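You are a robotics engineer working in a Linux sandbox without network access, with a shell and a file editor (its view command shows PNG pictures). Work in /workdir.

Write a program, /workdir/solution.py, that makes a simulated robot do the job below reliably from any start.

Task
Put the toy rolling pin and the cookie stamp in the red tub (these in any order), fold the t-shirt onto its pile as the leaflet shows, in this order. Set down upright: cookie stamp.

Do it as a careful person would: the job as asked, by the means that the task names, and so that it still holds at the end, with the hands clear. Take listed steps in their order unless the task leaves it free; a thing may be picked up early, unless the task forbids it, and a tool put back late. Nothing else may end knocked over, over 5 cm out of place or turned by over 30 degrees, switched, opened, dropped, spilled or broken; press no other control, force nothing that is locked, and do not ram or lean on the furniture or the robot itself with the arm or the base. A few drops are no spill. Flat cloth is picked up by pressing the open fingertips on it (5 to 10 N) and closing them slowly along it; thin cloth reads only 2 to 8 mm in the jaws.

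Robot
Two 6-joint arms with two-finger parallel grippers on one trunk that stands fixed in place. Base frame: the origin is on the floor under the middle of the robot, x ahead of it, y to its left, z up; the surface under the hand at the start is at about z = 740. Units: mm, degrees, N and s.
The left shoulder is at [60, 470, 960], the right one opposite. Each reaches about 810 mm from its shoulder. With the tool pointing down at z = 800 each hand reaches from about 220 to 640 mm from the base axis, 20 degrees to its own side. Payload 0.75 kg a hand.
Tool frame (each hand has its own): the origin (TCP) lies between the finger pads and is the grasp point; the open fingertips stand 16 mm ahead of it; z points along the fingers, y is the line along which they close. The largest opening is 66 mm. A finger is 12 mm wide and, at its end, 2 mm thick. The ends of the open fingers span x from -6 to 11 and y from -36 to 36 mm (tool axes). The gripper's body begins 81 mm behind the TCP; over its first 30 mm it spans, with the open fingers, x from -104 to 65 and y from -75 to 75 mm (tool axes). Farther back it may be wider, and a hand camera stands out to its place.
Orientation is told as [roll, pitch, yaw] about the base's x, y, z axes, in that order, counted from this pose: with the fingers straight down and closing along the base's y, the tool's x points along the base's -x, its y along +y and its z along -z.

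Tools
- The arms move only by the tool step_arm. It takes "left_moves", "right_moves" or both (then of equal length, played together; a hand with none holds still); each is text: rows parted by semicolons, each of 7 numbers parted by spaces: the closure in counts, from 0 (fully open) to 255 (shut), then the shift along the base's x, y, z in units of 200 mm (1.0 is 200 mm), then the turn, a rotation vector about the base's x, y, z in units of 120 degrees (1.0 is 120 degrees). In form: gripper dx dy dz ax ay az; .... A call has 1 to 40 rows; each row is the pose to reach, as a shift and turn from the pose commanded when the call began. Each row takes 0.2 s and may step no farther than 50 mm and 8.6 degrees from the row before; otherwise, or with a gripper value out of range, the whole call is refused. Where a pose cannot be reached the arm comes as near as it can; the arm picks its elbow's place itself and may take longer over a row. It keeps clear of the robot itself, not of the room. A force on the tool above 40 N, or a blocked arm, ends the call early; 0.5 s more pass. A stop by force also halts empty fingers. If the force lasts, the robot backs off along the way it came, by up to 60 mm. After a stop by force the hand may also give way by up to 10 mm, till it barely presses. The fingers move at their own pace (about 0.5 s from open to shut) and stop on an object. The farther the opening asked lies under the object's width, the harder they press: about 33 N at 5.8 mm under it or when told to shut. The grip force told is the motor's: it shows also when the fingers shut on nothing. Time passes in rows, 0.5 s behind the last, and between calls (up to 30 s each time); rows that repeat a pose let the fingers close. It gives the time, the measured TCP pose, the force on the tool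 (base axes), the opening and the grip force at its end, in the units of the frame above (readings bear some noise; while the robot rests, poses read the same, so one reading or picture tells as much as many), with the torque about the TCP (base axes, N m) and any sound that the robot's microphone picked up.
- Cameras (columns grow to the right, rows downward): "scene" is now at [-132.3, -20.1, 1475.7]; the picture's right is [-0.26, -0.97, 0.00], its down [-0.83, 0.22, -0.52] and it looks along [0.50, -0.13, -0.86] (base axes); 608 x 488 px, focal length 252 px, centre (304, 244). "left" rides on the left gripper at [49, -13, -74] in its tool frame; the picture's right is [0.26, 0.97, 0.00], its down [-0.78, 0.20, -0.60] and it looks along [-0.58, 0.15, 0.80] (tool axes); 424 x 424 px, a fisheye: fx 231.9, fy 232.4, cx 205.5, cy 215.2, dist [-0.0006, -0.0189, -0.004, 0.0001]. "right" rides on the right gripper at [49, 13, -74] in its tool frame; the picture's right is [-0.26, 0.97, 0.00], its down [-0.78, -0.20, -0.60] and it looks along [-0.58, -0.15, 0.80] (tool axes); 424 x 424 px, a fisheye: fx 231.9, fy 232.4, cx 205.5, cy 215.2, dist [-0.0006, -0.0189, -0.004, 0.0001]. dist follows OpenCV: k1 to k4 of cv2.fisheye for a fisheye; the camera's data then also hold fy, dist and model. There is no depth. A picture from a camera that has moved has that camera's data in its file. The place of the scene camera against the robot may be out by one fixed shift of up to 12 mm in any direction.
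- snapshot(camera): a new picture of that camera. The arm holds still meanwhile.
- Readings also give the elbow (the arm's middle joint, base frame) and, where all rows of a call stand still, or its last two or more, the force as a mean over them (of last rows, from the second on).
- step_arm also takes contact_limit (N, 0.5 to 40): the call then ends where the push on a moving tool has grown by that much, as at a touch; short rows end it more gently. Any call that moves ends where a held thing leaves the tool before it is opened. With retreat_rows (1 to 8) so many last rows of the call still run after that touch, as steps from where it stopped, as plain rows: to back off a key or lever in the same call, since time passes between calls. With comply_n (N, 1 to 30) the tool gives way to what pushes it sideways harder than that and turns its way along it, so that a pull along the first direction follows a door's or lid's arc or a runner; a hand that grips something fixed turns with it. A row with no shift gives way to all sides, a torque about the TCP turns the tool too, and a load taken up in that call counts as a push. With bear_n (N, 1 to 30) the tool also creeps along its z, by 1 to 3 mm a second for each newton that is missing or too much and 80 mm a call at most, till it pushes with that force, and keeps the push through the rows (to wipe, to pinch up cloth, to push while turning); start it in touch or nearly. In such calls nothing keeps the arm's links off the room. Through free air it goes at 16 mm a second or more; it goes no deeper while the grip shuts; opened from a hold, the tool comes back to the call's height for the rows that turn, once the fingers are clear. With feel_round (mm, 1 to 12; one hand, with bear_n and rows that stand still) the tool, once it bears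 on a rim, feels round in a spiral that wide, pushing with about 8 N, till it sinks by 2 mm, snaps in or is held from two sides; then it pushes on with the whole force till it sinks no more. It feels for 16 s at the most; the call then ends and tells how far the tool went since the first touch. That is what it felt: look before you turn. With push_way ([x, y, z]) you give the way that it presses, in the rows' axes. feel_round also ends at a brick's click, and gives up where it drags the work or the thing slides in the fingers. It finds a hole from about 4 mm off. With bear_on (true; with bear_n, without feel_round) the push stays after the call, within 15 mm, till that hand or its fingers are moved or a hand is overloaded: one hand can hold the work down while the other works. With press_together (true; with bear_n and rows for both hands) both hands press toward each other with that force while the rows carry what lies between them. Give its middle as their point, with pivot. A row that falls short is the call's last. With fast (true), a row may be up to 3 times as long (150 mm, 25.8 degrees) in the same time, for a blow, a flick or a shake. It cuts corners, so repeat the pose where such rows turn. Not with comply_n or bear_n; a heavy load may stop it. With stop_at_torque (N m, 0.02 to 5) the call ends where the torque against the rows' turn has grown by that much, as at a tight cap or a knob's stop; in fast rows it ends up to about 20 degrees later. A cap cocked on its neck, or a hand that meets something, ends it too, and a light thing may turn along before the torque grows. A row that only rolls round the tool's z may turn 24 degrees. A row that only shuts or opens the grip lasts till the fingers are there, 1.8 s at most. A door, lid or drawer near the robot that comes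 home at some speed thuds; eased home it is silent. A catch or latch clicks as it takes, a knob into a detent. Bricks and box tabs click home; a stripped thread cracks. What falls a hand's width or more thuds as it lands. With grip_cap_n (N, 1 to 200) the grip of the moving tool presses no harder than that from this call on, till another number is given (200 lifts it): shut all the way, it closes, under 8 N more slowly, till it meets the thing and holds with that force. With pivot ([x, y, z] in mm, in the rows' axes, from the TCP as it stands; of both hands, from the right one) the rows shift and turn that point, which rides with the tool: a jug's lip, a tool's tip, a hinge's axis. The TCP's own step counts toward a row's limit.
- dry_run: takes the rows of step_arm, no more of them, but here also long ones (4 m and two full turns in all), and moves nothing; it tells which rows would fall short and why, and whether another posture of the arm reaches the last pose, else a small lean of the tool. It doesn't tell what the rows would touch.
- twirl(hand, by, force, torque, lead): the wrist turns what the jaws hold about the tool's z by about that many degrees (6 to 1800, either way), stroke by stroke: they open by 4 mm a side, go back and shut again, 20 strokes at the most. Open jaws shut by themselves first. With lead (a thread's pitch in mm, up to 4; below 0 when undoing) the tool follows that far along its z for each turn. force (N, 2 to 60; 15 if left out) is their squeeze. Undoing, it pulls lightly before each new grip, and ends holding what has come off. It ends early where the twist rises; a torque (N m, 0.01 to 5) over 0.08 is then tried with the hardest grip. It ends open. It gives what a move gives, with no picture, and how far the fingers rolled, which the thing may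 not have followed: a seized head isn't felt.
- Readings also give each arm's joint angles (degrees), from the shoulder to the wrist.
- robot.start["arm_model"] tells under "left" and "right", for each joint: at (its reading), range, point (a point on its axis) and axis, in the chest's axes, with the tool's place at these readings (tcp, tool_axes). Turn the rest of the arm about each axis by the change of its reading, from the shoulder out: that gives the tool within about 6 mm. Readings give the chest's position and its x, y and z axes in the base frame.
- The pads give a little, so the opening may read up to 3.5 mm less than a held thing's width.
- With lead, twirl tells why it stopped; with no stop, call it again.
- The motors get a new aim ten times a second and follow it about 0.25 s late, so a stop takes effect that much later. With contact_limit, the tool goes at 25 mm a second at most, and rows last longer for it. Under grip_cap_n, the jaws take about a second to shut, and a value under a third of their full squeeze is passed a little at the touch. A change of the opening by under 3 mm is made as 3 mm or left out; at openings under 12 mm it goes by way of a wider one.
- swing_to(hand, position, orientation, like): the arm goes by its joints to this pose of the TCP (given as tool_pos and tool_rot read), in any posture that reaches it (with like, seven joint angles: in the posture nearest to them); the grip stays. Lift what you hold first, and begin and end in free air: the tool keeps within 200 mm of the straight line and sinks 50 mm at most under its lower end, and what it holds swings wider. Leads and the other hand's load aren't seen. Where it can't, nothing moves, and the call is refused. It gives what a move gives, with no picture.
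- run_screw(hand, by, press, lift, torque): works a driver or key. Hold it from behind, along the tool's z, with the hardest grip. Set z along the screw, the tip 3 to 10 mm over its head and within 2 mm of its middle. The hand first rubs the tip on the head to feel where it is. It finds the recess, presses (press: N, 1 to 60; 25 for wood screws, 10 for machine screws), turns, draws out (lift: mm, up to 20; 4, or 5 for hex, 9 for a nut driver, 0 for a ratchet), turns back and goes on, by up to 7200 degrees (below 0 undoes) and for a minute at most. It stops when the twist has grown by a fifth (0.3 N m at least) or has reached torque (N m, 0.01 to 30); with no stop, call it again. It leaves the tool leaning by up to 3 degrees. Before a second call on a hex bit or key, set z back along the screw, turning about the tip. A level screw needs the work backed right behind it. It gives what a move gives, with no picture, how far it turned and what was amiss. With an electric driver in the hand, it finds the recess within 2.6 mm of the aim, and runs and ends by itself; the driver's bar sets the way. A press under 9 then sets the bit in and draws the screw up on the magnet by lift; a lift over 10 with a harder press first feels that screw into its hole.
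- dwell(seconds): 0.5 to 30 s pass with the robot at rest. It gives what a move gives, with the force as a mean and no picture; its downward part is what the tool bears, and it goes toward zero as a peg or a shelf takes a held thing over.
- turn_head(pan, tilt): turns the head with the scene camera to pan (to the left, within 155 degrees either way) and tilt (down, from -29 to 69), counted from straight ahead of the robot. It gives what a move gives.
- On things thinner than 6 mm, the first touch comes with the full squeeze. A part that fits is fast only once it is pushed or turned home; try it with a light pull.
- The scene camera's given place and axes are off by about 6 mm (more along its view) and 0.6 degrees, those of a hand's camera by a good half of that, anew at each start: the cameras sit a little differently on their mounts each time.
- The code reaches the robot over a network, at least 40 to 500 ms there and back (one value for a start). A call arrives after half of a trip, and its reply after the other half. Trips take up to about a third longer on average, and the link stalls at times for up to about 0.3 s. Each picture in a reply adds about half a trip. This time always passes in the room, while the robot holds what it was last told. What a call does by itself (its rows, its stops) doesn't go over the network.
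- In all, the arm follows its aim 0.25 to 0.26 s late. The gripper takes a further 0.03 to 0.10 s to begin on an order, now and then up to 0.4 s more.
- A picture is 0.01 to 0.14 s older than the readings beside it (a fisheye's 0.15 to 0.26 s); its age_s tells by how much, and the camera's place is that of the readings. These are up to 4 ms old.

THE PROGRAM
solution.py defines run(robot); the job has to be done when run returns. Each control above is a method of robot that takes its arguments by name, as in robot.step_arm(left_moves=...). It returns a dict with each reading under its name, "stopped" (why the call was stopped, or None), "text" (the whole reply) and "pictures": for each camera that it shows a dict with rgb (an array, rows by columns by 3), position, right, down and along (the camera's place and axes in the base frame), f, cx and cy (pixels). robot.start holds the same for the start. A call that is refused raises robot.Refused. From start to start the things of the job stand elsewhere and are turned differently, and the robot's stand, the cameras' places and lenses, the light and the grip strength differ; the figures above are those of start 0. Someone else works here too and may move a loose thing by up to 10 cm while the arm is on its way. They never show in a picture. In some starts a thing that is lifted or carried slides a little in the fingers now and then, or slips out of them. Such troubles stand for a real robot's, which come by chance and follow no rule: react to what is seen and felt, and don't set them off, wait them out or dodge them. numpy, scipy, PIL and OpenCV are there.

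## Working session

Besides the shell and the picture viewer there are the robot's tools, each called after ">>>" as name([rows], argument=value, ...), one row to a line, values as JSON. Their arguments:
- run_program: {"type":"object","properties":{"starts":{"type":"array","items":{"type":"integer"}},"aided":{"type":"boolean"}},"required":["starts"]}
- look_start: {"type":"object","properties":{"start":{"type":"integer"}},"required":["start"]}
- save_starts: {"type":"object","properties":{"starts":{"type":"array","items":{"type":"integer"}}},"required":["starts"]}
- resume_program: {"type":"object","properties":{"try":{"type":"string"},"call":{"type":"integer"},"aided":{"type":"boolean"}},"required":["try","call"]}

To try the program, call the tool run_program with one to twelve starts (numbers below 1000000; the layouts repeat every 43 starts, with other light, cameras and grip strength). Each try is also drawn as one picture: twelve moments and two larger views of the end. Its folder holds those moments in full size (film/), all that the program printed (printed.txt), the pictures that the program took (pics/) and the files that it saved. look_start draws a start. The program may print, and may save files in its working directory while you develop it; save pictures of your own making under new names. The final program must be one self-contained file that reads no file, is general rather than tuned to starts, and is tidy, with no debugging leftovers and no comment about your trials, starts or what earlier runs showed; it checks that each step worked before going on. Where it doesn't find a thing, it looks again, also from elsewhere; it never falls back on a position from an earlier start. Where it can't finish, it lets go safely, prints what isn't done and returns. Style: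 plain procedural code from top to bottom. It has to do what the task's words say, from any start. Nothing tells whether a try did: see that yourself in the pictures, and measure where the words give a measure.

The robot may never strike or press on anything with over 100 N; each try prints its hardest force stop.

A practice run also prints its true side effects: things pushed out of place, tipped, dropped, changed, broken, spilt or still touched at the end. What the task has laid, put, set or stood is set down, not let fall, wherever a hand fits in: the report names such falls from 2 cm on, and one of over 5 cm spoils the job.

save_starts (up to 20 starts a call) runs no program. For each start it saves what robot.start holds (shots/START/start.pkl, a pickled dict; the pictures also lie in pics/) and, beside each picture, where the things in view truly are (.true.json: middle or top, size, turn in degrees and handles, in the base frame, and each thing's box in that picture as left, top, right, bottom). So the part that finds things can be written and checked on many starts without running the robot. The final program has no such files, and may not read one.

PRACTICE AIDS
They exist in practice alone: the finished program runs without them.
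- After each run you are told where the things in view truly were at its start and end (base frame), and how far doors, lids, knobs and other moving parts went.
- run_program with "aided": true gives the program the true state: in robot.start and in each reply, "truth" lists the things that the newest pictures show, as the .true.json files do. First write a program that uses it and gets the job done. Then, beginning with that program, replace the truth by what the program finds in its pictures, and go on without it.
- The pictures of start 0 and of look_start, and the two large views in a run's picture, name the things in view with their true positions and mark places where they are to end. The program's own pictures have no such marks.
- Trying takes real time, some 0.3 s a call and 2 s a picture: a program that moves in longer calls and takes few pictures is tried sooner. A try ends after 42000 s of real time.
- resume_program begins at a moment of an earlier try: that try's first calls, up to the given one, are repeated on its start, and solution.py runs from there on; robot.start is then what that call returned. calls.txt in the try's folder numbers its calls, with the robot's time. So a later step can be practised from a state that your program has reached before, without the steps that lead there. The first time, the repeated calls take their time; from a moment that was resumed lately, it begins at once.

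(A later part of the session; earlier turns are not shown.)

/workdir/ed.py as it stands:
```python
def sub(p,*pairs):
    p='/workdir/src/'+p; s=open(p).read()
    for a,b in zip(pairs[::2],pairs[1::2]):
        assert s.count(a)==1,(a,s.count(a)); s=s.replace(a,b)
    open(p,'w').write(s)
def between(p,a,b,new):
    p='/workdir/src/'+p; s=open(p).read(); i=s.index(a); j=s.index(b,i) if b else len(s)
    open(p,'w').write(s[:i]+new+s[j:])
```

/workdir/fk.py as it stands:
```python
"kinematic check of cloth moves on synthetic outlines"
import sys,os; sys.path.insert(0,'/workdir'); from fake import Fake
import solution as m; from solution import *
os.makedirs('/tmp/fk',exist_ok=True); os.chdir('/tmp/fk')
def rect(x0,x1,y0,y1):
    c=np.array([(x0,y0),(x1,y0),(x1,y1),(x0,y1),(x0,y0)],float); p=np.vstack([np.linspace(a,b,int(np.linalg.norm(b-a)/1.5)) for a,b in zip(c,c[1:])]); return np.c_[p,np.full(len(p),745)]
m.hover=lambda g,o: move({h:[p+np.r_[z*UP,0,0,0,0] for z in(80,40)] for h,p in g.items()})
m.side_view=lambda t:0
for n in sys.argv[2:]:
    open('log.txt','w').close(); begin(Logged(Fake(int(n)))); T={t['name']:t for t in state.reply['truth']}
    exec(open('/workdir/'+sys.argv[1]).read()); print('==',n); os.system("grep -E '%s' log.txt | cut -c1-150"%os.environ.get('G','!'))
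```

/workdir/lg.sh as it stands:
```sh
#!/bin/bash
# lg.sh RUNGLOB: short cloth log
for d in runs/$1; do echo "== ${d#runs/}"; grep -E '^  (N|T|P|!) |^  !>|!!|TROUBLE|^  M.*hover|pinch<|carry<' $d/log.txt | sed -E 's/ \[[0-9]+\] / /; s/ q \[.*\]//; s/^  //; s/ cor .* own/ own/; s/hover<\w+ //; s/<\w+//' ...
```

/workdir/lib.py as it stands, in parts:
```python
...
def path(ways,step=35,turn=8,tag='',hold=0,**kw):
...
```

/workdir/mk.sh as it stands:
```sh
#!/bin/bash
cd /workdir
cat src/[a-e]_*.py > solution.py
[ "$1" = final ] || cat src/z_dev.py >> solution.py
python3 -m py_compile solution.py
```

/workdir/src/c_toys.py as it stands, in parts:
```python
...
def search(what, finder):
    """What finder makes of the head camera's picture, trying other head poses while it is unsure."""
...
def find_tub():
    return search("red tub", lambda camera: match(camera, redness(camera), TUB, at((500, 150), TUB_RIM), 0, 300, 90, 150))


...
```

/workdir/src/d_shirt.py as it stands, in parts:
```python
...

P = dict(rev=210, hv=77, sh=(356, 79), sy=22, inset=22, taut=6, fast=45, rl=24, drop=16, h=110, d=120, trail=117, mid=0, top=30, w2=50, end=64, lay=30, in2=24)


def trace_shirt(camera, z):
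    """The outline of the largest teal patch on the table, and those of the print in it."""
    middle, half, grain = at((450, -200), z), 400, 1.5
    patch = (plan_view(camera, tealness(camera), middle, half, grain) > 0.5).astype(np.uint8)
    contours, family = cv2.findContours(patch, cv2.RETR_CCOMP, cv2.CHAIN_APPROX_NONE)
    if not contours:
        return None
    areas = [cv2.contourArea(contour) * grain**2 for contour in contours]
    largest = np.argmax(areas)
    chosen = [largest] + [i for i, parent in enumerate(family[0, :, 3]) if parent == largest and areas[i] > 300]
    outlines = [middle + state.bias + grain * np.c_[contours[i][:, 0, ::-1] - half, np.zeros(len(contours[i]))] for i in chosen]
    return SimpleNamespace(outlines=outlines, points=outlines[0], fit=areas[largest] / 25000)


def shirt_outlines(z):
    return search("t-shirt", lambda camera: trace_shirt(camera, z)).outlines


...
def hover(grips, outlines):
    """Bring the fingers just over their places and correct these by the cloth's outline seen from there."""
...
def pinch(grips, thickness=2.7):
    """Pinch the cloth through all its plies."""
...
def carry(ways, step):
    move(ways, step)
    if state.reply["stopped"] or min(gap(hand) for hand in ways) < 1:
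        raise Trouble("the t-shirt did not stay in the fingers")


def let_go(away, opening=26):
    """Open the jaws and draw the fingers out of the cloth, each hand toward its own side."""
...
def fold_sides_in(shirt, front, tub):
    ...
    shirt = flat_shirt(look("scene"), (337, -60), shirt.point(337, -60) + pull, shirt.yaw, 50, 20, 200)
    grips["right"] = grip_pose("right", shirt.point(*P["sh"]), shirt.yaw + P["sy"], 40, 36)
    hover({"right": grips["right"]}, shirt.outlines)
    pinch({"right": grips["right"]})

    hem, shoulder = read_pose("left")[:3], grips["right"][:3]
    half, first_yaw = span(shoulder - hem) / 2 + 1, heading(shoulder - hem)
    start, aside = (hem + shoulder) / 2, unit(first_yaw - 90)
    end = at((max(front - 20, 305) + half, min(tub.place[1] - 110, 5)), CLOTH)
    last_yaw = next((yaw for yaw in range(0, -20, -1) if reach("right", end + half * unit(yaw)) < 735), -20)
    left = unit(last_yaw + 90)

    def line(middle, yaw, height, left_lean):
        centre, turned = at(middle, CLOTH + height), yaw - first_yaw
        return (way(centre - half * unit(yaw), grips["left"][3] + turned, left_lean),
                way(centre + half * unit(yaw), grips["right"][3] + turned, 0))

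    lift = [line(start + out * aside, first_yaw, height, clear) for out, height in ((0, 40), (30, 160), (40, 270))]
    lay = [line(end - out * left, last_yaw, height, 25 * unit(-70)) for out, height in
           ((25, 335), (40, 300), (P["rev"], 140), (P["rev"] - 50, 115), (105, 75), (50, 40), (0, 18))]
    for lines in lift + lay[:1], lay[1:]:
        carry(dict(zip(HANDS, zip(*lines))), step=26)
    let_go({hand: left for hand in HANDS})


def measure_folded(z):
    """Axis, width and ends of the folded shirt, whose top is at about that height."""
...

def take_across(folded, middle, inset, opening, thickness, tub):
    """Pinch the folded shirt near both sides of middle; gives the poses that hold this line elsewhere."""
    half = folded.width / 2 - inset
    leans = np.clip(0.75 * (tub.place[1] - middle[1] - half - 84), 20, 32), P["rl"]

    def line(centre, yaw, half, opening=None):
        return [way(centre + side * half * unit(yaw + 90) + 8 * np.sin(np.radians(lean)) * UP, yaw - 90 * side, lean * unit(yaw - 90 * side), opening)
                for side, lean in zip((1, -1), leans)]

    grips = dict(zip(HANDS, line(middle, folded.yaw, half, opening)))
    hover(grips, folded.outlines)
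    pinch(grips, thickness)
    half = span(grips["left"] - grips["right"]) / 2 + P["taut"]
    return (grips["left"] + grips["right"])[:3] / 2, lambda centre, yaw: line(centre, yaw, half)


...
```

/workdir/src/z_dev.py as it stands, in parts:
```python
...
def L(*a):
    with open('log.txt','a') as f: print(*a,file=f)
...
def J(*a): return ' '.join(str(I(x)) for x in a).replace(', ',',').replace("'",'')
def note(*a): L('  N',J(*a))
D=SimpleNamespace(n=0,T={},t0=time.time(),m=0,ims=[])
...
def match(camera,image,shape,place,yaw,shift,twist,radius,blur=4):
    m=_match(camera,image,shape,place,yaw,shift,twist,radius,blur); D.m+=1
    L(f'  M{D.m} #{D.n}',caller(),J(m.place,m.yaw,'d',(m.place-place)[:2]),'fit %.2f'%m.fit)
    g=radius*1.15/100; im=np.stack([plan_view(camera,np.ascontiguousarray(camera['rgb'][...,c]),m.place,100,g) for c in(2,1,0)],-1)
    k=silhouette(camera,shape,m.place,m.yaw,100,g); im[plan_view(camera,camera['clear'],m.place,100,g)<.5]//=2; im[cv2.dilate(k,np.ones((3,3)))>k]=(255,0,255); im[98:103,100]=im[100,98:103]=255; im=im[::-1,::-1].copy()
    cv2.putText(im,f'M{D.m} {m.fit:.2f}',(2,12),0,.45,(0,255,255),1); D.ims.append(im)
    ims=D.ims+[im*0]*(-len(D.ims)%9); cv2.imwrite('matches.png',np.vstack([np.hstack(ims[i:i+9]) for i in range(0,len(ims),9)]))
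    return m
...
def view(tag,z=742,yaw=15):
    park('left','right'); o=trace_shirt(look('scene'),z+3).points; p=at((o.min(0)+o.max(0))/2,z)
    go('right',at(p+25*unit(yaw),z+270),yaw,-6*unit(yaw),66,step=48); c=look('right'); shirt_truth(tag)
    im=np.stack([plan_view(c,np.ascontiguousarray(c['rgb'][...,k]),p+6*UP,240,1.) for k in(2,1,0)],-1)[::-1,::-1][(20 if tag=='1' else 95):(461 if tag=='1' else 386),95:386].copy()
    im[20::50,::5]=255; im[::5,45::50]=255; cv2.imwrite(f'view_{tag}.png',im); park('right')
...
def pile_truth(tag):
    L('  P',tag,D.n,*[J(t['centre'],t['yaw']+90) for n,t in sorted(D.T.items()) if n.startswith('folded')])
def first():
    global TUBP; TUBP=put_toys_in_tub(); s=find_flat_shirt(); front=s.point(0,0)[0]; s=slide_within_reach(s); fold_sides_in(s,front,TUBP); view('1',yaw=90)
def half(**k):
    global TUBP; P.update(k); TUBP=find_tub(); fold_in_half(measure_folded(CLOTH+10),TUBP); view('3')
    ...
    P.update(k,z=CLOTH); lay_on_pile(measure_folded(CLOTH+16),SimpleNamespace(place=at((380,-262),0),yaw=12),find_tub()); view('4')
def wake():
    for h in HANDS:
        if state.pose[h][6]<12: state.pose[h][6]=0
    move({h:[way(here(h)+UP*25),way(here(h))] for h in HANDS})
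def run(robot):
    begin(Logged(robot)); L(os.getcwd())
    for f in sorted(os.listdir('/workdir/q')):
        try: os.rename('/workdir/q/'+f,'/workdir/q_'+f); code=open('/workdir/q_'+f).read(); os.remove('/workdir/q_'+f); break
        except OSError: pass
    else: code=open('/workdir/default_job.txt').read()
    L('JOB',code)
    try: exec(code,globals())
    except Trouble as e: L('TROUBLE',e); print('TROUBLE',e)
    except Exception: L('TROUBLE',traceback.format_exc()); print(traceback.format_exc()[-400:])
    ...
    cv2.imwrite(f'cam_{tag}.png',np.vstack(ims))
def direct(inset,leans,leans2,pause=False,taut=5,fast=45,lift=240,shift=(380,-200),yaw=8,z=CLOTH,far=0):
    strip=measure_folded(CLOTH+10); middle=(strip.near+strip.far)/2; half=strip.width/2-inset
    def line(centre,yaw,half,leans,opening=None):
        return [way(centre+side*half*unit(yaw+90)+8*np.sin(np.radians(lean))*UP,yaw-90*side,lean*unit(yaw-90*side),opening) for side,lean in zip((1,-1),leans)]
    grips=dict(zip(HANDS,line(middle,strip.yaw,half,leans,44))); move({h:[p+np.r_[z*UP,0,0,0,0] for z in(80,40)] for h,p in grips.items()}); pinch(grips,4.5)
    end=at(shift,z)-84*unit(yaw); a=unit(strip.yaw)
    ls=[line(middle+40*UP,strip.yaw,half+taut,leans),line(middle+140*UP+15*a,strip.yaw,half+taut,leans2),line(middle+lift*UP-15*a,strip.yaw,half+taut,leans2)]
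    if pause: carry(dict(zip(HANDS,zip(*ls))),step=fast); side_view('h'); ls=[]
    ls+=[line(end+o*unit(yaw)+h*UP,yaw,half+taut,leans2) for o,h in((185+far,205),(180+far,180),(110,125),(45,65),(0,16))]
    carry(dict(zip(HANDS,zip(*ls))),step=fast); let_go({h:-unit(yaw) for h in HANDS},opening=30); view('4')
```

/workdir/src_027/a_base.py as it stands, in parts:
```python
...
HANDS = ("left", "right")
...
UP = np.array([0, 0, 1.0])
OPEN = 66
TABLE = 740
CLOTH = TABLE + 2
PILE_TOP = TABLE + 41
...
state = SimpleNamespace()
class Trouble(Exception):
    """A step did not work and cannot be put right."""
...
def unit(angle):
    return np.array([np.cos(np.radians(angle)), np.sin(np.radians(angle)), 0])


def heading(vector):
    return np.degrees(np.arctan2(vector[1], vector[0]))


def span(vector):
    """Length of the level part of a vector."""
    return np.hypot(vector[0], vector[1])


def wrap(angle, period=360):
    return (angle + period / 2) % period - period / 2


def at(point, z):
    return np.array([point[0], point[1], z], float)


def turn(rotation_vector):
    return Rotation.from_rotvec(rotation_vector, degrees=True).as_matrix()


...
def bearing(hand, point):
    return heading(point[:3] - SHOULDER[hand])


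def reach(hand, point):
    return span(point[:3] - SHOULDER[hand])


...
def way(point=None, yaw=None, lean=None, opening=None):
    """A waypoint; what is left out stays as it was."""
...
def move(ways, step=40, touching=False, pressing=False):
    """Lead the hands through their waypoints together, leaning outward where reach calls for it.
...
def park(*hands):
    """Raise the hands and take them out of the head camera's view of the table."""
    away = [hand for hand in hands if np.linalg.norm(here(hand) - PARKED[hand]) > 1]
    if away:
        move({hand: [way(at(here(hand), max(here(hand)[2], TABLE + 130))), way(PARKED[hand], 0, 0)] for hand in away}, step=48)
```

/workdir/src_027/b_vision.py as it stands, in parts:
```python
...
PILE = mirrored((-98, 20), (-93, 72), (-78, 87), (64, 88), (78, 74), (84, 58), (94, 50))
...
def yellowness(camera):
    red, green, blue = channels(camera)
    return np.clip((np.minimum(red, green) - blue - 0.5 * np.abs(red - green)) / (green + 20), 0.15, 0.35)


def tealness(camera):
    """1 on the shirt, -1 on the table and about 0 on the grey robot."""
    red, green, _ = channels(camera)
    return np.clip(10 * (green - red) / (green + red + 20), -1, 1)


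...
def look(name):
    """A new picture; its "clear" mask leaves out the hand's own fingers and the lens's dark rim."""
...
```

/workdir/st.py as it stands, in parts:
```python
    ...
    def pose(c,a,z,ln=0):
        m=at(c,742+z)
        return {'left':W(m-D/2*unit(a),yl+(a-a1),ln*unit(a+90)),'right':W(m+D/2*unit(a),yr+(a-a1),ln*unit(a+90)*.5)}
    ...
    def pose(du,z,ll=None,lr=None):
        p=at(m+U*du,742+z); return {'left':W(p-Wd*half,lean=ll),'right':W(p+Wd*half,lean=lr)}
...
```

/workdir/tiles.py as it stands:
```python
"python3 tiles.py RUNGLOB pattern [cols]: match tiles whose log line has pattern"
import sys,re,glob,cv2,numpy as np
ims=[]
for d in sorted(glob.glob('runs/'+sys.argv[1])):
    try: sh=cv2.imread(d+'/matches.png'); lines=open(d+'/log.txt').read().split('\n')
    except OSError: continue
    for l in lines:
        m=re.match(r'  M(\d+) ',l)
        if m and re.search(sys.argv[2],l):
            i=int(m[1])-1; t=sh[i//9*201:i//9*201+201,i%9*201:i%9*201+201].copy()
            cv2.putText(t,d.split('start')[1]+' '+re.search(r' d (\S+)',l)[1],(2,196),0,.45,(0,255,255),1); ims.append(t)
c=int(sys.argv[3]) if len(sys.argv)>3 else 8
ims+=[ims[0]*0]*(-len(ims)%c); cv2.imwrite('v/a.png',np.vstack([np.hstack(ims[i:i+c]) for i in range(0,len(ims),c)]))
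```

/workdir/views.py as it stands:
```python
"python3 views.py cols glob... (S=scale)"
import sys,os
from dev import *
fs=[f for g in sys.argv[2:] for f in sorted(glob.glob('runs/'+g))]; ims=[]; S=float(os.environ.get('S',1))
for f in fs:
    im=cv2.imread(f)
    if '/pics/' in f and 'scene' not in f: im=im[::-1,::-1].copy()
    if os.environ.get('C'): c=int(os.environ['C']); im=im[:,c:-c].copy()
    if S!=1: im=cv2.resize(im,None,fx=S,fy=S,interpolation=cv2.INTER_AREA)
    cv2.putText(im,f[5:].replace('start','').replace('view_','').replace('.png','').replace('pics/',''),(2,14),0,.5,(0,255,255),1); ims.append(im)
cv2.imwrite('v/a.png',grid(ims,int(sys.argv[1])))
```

```bash
cd /workdir; grep -h '!>' runs/030*/log.txt | cut -c1-120 | sort | uniq -c | sort -rn | head -5; cat > /tmp/e.py <<'E'
import sys; sys.path.insert(0,'/workdir')
from ed import *
between('d_shirt.py','P = dict','\n\n\ndef trace','P = dict(s=22, hv=74, sh=(357, 76), sy=22, inset=42, taut=5, fast=45, drop=16, mid=10, back=82, far=0, leans=(25, 20), leans2=(25, 20))')
sub('d_shirt.py',
'''((25, 335), (40, 300), (P["rev"], 140), (P["rev"] - 50, 115), (105, 75), (50, 40), (0, 18))]''',
'''((25 - P["s"], 335), (40 - P["s"], 300), (210 - P["s"], 140), (160 - P["s"], 115), (105 - 0.6 * P["s"], 75), (50 - 0.3 * P["s"], 40), (0, 18))]''',
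"end = at((max(front - 20, 305) + half,","end = at((max(front - 20, 310) + half,")
between('d_shirt.py','def take_across',None,'''def across(centre, yaw, half, leans, opening=None):
    """Poses for both hands on a line across the shirt, leaning toward each other."""
    return [way(centre + side * half * unit(yaw + 90) + 8 * np.sin(np.radians(lean)) * UP, yaw - 90, -side * lean * unit(yaw + 90), opening)
            for side, lean in zip((1, -1), leans)]


def laying_lines(pile, half):
    """The hands' way down onto the pile, kept within the left hand's reach, and how far that bends it."""
    lines, bent = [], 0
    for out, height in (185 + P["far"], 205), (180 + P["far"], 180), (110, 125), (45, 65), (0, P["drop"]):
        centre = at(pile.place + (out - P["back"]) * unit(pile.yaw), PILE_TOP + 2 + height)
        left = centre + half * unit(pile.yaw + 90)
        short = max(reach("left", left) - min(752 + 0.25 * height, 785), 0)
        lines.append(across(centre - short * unit(bearing("left", left)), pile.yaw, half, P["leans2"]))
        bent = max(bent, short)
    return lines, bent


def fold_onto_pile(strip, pile):
    """Lift the strip by its middle and lay it on the pile, so that the hem comes to lie under the collar.

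    The fingers hold the turned-in sides near their inner edges, or these would swing out as they hang.
    """
    along = unit(strip.yaw)
    middle = (strip.near + strip.far) / 2 + P["mid"] * along
    grips = dict(zip(HANDS, across(middle, strip.yaw, max(strip.width / 2 - P["inset"], 35), P["leans"], 44)))
    hover(grips, strip.outlines)
    pinch(grips, thickness=5)
    middle, half = (grips["left"] + grips["right"])[:3] / 2, span(grips["left"] - grips["right"]) / 2 + P["taut"]
    lift = [across(at(middle + out * along, CLOTH + height), strip.yaw, half, leans)
            for out, height, leans in ((0, 40, P["leans"]), (10, 140, P["leans2"]), (-15, 240, P["leans2"]))]
    carry(dict(zip(HANDS, zip(*lift + laying_lines(pile, half)[0]))), step=P["fast"])
    let_go({hand: -unit(pile.yaw) for hand in HANDS}, opening=30)


# ---------------------------------------------------------------- the pile
# The left hand cannot reach the pile's place, so the pile is pushed to the shirt and afterwards back.

def find_pile(guess=(420, -520), shift=260):
    pile = search("pile", lambda camera: match(camera, yellowness(camera), PILE, at(guess, PILE_TOP - 13), 0, shift, 50, 150))
    pile.place, pile.yaw = pile.place + state.bias, pile.yaw - 2.5
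    return pile


def push_pile(pile, goal, facing, most, clearance, lean):
    """Push the pile with the open fingertips at most so far along a smooth curve to the goal.

    facing is the way of the push, counted from the collar's. Gives the place that the pile should then have.
    """
    normal, twist, chord = pile.yaw + facing, goal.yaw - pile.yaw, goal.place - pile.place
    off = wrap(heading(chord) - normal - twist / 2)
    skew, length = np.clip(off, -8, 8), span(chord)
    shares, pace = np.linspace(0, min(most / length, 1), 5) , min(most, length) / 4
    bow = (off - skew) * np.clip(length / 50 - 1, 0, 1)
    bends = np.clip(np.diff(twist * shares + 6 * bow * shares * (1 - shares)), -0.4 * pace, 0.4 * pace)
    offset = np.clip(220 * bends.mean() / pace + 3 * skew, -52, 52)
    place, half = at(pile.place, TABLE + 9), 89 if facing % 180 else 88

    def fingers(back, height=0):
        return way(place - (half + back) * unit(normal) + offset * unit(normal - 90) + height * UP, wrap(normal), lean * unit(normal), OPEN)

    move({"right": [fingers(clearance, height) for height in (130, 45)]}, step=48)
    ways = [fingers(clearance), fingers(0)]
    for bend in bends:
        place, normal = place + pace * unit(normal + 1.7 * skew + bend / 2), normal + bend
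        ways.append(fingers(0))
    note("push", facing, "to", place, normal - facing, "off", offset, skew)
    move({"right": ways + [fingers(clearance), fingers(clearance + 8, 110)]}, step=15, touching=True)
    return place


def fetch_pile(pile, strip):
    """Bring the pile beside the strip, turned so that both hands reach all over it."""
    beside = strip.outlines[0][np.abs(strip.outlines[0][:, 0] - 405) < 50]
    goal = SimpleNamespace(place=at((376, beside[:, 1].min() - 112), pile.place[2]), yaw=17)
    for _ in range(10):
        note("fetch", pile.place, pile.yaw, goal.place, laying_lines(pile, 42)[1])
        remaining = goal.place[1] - pile.place[1]
        if remaining > 8:
            guess = push_pile(pile, goal, 90, min(0.65 * remaining, 110) if remaining > 60 else remaining - 2, 15, 15)
        elif laying_lines(pile, 42)[1] > 12 and pile.place[0] > goal.place[0] + 8:
            guess = push_pile(pile, goal, 180, pile.place[0] - goal.place[0], 35, 10)
        else:
            break
        pile = find_pile(guess, 100)
    if laying_lines(pile, 42)[1] > 30:
        raise Trouble("the pile could not be brought within reach of both hands")
    return pile


def return_pile(pile, home):
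    """Push the pile back to its place, following it by the outline of the shirt on top."""
    top = PILE_TOP + 14
    shape = [(shirt_outlines(top)[0] - pile.place) * (1, 1, 0) @ turn(pile.yaw * UP)]
    for _ in range(9):
        remaining = (home.place - pile.place) @ unit(pile.yaw - 90)
        note("return", pile.place, pile.yaw, home.place, home.yaw)
        if remaining < 8:
            break
        guess = push_pile(pile, home, -90, min(0.65 * remaining, 110) if remaining > 60 else remaining - 2, 38, 30)
        pile = search("pile", lambda camera: match(camera, tealness(camera), shape, at(guess - state.bias, top), pile.yaw, 90, 50, 150))
        pile.place = pile.place + state.bias
    if span(home.place - pile.place) > 40 or abs(home.yaw - pile.yaw) > 22:
        raise Trouble("the pile is not back in its place")
''')
between('z_dev.py','def half(','def wake','''def grade(pile):
    o=trace_shirt(look('scene'),PILE_TOP+14).points; q=(o-pile.place)@turn(pile.yaw*UP); st=[q[abs(q[:,0]-u)<12,1] for u in(-70,-25,25,65)]
    L('  G',J('u',[q[:,0].min(),q[:,0].max()],'l',[s.max() if len(s) else 0 for s in st],'r',[s.min() if len(s) else 0 for s in st]))
    y,t=D.T.get('folded yellow t-shirt'),D.T.get('teal t-shirt')
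    if y: f=lambda p:((np.array(p)-y['centre'])@turn((y['yaw']+90)*UP))[...,:2]; L('  G',J('cor',f(t['corners']),'hem',f(t['own_corners'][:2]),'neck',f(t['neck']),'top',t['top_z']))
def second():
    global HOME,PL,STRIP
    STRIP=measure_folded(CLOTH+10); HOME=find_pile(); pile_truth('home'); PL=fetch_pile(HOME,STRIP); pile_truth('work'); L('  B',D.n,J(state.bias))
def third(**k):
    P.update(k); fold_onto_pile(measure_folded(CLOTH+10),PL); view('4',795); grade(PL)
def again(bias,**k):
    global PL; state.bias=np.array([*bias,0.]); wake(); PL=find_pile((380,-260),80); third(**k)
def fourth():
    return_pile(PL,HOME); pile_truth('back')
def ALL(**k): P.update(k); first(); second(); third(); fourth()
''')
between('z_dev.py','def direct(',None,'')
E
python3 /tmp/e.py; ./mk.sh; echo 'ALL()' > default_job.txt; sed -i 's/(N|T|P|!)/(N|T|P|G|B|!)/' lg.sh
cat > k1.txt <<'E'
tub=find_tub(); home=find_pile(); L('! home',J(home.place,home.yaw)); park(*HANDS)
o=rect(-197,197,-150,8)@turn(-8*UP).T+(485,0,0)
m.shirt_outlines=lambda z:[o]; strip=measure_folded(750)
def fp(g,s): return SimpleNamespace(place=at(g,768),yaw=state.pose['right'][3]-FAC)
m.find_pile=fp; FAC=90; _p=m.push_pile
pile=fetch_pile(home,strip); L('! at',J(pile.place,pile.yaw)); park(*HANDS); L('! far'); push_pile(SimpleNamespace(place=pile.place+(25,0,0),yaw=8),pile,180,25,35,10); park(*HANDS)
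L('! fold'); fold_onto_pile(strip,pile); park(*HANDS)
for i in range(7):
    left=(home.place-pile.place)@unit(pile.yaw-90)
    if left<7: break
    p=push_pile(pile,home,-90,min(.65*left,110) if left>60 else left,38,30); pile=SimpleNamespace(place=p,yaw=state.pose['right'][3]+90); park(*HANDS)
L('! ret',J(p,pile.yaw))
E
python3 fk.py k1.txt 21 1 16 19 2>&1 | cut -c1-140; G='carry|N ' python3 fk.py k1.txt 21 | sed -E 's/ e \[.*//' | head -20
```

```text
! home [506,-608,768] -22
! at [377,-262,768] 17
! far
  ! wrist push_pile right [26,34,3,85,174,510] [487,-252,893,-149,-9,-1,66]
  ! wrist park right [32,41,2,88,-173,535] [478,-195,875,-155,-9,-3,66]
! fold
  ! near fold_onto_pile 16 17 160 [2,2]
  ! near press<pinch 0 5 160 [2,2]
! ret [506,-608,749] -22
! home [381,-454,768] 9
! at [377,-262,768] 17
! far
  ! wrist push_pile right [26,34,3,85,174,510] [487,-252,893,-149,-9,-1,66]
  ! wrist park right [32,41,3,88,-173,535] [478,-196,875,-156,-9,-3,66]
! fold
  ! near fold_onto_pile 16 17 160 [2,2]
  ! near press<pinch 0 5 160 [2,2]
! ret [381,-454,749] 9
! home [386,-550,768] -28
! at [377,-262,768] 17
! far
  ! wrist push_pile right [26,34,3,85,174,510] [487,-252,893,-149,-9,-1,66]
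  ! wrist park right [32,41,3,88,-173,535] [479,-196,875,-156,-9,-3,66]
! fold
  ! near fold_onto_pile 16 17 160 [2,2]
  ! near press<pinch 0 5 160 [2,2]
! ret [386,-550,749] -28
! home [388,-544,768] 24
! at [377,-262,768] 17
! far
  ! wrist push_pile right [26,34,3,85,174,510] [487,-252,893,-149,-9,-1,66]
  ! wrist park right [32,41,3,88,-173,535] [478,-195,875,-155,-9,-3,66]
! fold
  ! near fold_onto_pile 16 17 160 [2,2]
  ! near press<pinch 0 5 160 [2,2]
! ret [388,-544,749] 24
== 21
== 1
== 16
== 19
  N folded -8 158 394 [475,-70,744] 1
  N fetch [506,-608,768] -22 [376,-259,768] 429
  N push 90 to [491,-501,749] 8 off 52 8
  N fetch [491,-501,768] 8 [376,-259,768] 271
  N push 90 to [440,-404,749] 19 off 46 8
  N fetch [440,-404,768] 19 [376,-259,768] 152
  N push 90 to [395,-321,749] 18 off 15 6
  N fetch [395,-321,768] 18 [376,-259,768] 58
  N push 90 to [383,-283,749] 17 off -3 0
  N fetch [383,-283,768] 17 [376,-259,768] 17
  N push 90 to [377,-262,749] 17 off -3 0
  N fetch [377,-262,768] 17 [376,-259,768] 0
  N push 180 to [377,-262,749] 17 off 52 -8
#24 71 [1] carry<fold_onto_pile l [286,-246,802,-73,14,-46]
#24 71 [1] carry<fold_onto_pile r [311,-326,802,-73,-6,19]
  N push -90 to [441,-352,749] 24 off 38 8
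  N push -90 to [500,-444,749] 13 off 1 8
  N push -90 to [524,-546,749] -9 off -26 7
  N push -90 to [514,-587,749] -18 off -42 0
  N push -90 to [506,-608,749] -22 off -42 0
```

```bash
cd /workdir; cat > /tmp/e.py <<'E'
import sys; sys.path.insert(0,'/workdir')
from ed import *
sub('d_shirt.py',"    place, half = at(pile.place, TABLE + 9), 89 if facing % 180 else 88\n","    place = at(pile.place, TABLE + 9)\n",
"""        return way(place - (half + back) * unit(normal) + offset * unit(normal - 90) + height * UP, wrap(normal), lean * unit(normal), OPEN)
""","""        point = place - (89 + back) * unit(normal) + offset * unit(normal - 90) + height * UP
        return way(point, normal - 180 if facing == 180 else normal, lean * unit(normal), OPEN)
""")
E
python3 /tmp/e.py; ./mk.sh; grep -E '^  M.*hover' runs/030_start3/log.txt | cut -c1-80; echo 'again((-6,4))' > q/1
```

```text
  M24 #38 hover<slide_within_reach [377,-87,745] -3 d [12,-11] fit 0.93
  M26 #44 hover<fold_sides_in [322,-81,745] -1 d [-1,-11] fit 0.91
  M28 #50 hover<fold_sides_in [611,-59,745] 6 d [-6,10] fit 0.93
  M33 #78 hover<fold_onto_pile [495,-8,752] -3 d [22,1] fit 0.83
  M34 #79 hover<fold_onto_pile [452,-122,752] 2 d [4,-3] fit 0.79
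```

>>> resume_program(try="030_start3", call=76, aided=true)

```text
start 3: the program ran to its end; ended at 185 s after 17 calls; force stops 0; side effects: kid pile was pushed out of place; picture: runs/035_start3/film.png
truly, at the start (base frame, mm): toy rolling pin middle [371.0, 156.0, 756.0], turned 79.0 degrees; kid tub top [555.0, 160.0, 744.0], turned -90.0 degrees; cookie stamp middle [440.0, -7.0, 771.0], turned -114.0 degrees; teal t-shirt middle [555.0, -190.0, 742.0], its own corners (two of the hem, then the upper outer ends) [[337.0, -57.0, 742.0], [364.0, -357.0, 743.0], [676.0, -410.0, 743.0], [636.0, 49.0, 743.0]], the middle of its top edge [734.0, -174.0, 742.0], 100% lying open; red tub middle [555.0, 160.0, 762.0], turned -90.0 degrees
truly, at the end (base frame, mm): toy rolling pin middle [560.0, 140.0, 760.0], turned -175.0 degrees; kid tub top [556.0, 155.0, 744.0], turned -89.0 degrees; cookie stamp middle [492.0, 168.0, 775.0], turned -95.0 degrees; teal t-shirt middle [360.0, -257.0, 794.0], its own corners (two of the hem, then the upper outer ends) [[455.0, -205.0, 795.0], [425.0, -322.0, 786.0], [410.0, -248.0, 793.0], [422.0, -273.0, 794.0]], the middle of its top edge [456.0, -211.0, 800.0], 30% lying open; hexagon cake middle [395.0, 560.0, 758.0], turned -90.0 degrees; jam tart middle [415.0, -765.0, 750.0], turned -90.0 degrees; hexagon cake middle [395.0, 650.0, 758.0], turned -90.0 degrees; chocolate brownie middle [505.0, -765.0, 751.0], turned -95.0 degrees; honey bun middle [415.0, -850.0, 752.0], turned -90.0 degrees; low wooden block middle [500.0, 670.0, 753.0], turned -90.0 degrees; cake square middle [505.0, -850.0, 752.0], turned -86.0 degrees; folded yellow t-shirt middle [377.0, -263.0, 770.0], turned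 -82.0 degrees; folded pink t-shirt middle [383.0, -261.0, 750.0], turned -86.0 degrees
truly, parts that move: white pastry box inner wall turns from 90 (shut) to 0 (open) degrees: 0 at the start, 0 to 0 on the way, 0 at the end
```

```bash
cd /workdir; ./lg.sh '035*'; python3 tiles.py '035*' hover 2; cp v/a.png v/b.png; python3 views.py 1 '035*/view_*.png'; python3 -c "
import cv2,numpy as np
a,b=cv2.imread('v/a.png'),cv2.imread('v/b.png'); cv2.imwrite('v/a.png',np.hstack([a,np.pad(b,((0,a.shape[0]-b.shape[0]),(0,0),(0,0)))]))"
```

```text
== 035_start3
N folded -13 157 384 [454,-54,744] 2
! near 14 15 154 [2,2]
M2 #6 [496,-39,752] -3 d [23,-18] fit 0.88
M3 #7 [467,-108,752] 0 d [9,-17] fit 0.57
! near press 4 7 151 [2,2]
! near pinch 0 8 152 [2,2]
#9 167 pinch l [496,-39,749,-103,2,-33] e [-1,-2,0] F [-1,0,7] w 7.6 
#9 167 pinch r [457,-91,737,-103,4,19] e [1,4,3] F [-2,-2,7] w 6.9 
! near carry 0 22 155 [2,2]
#10 172 carry l [281,-234,802,-80,10,-42] e [1,-3,7] F [-2,9,2] w 6.7 
#10 172 carry r [293,-309,802,-80,-3,20] e [2,6,5] F [0,6,2] w 6.4 
T 4 15 top 825 own [[455,-205,795],[425,-322,786],[410,-248,793],[422,-273,794]] nec [456,-211,800]
G u [-99,99] l [84,96,106,105] r [-86,-87,-101,-90]
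G cor [[-98,89],[-97,-70],[75,-82],[68,106]] hem [[85,47],[39,-65]] neck [85,40] top 825
```

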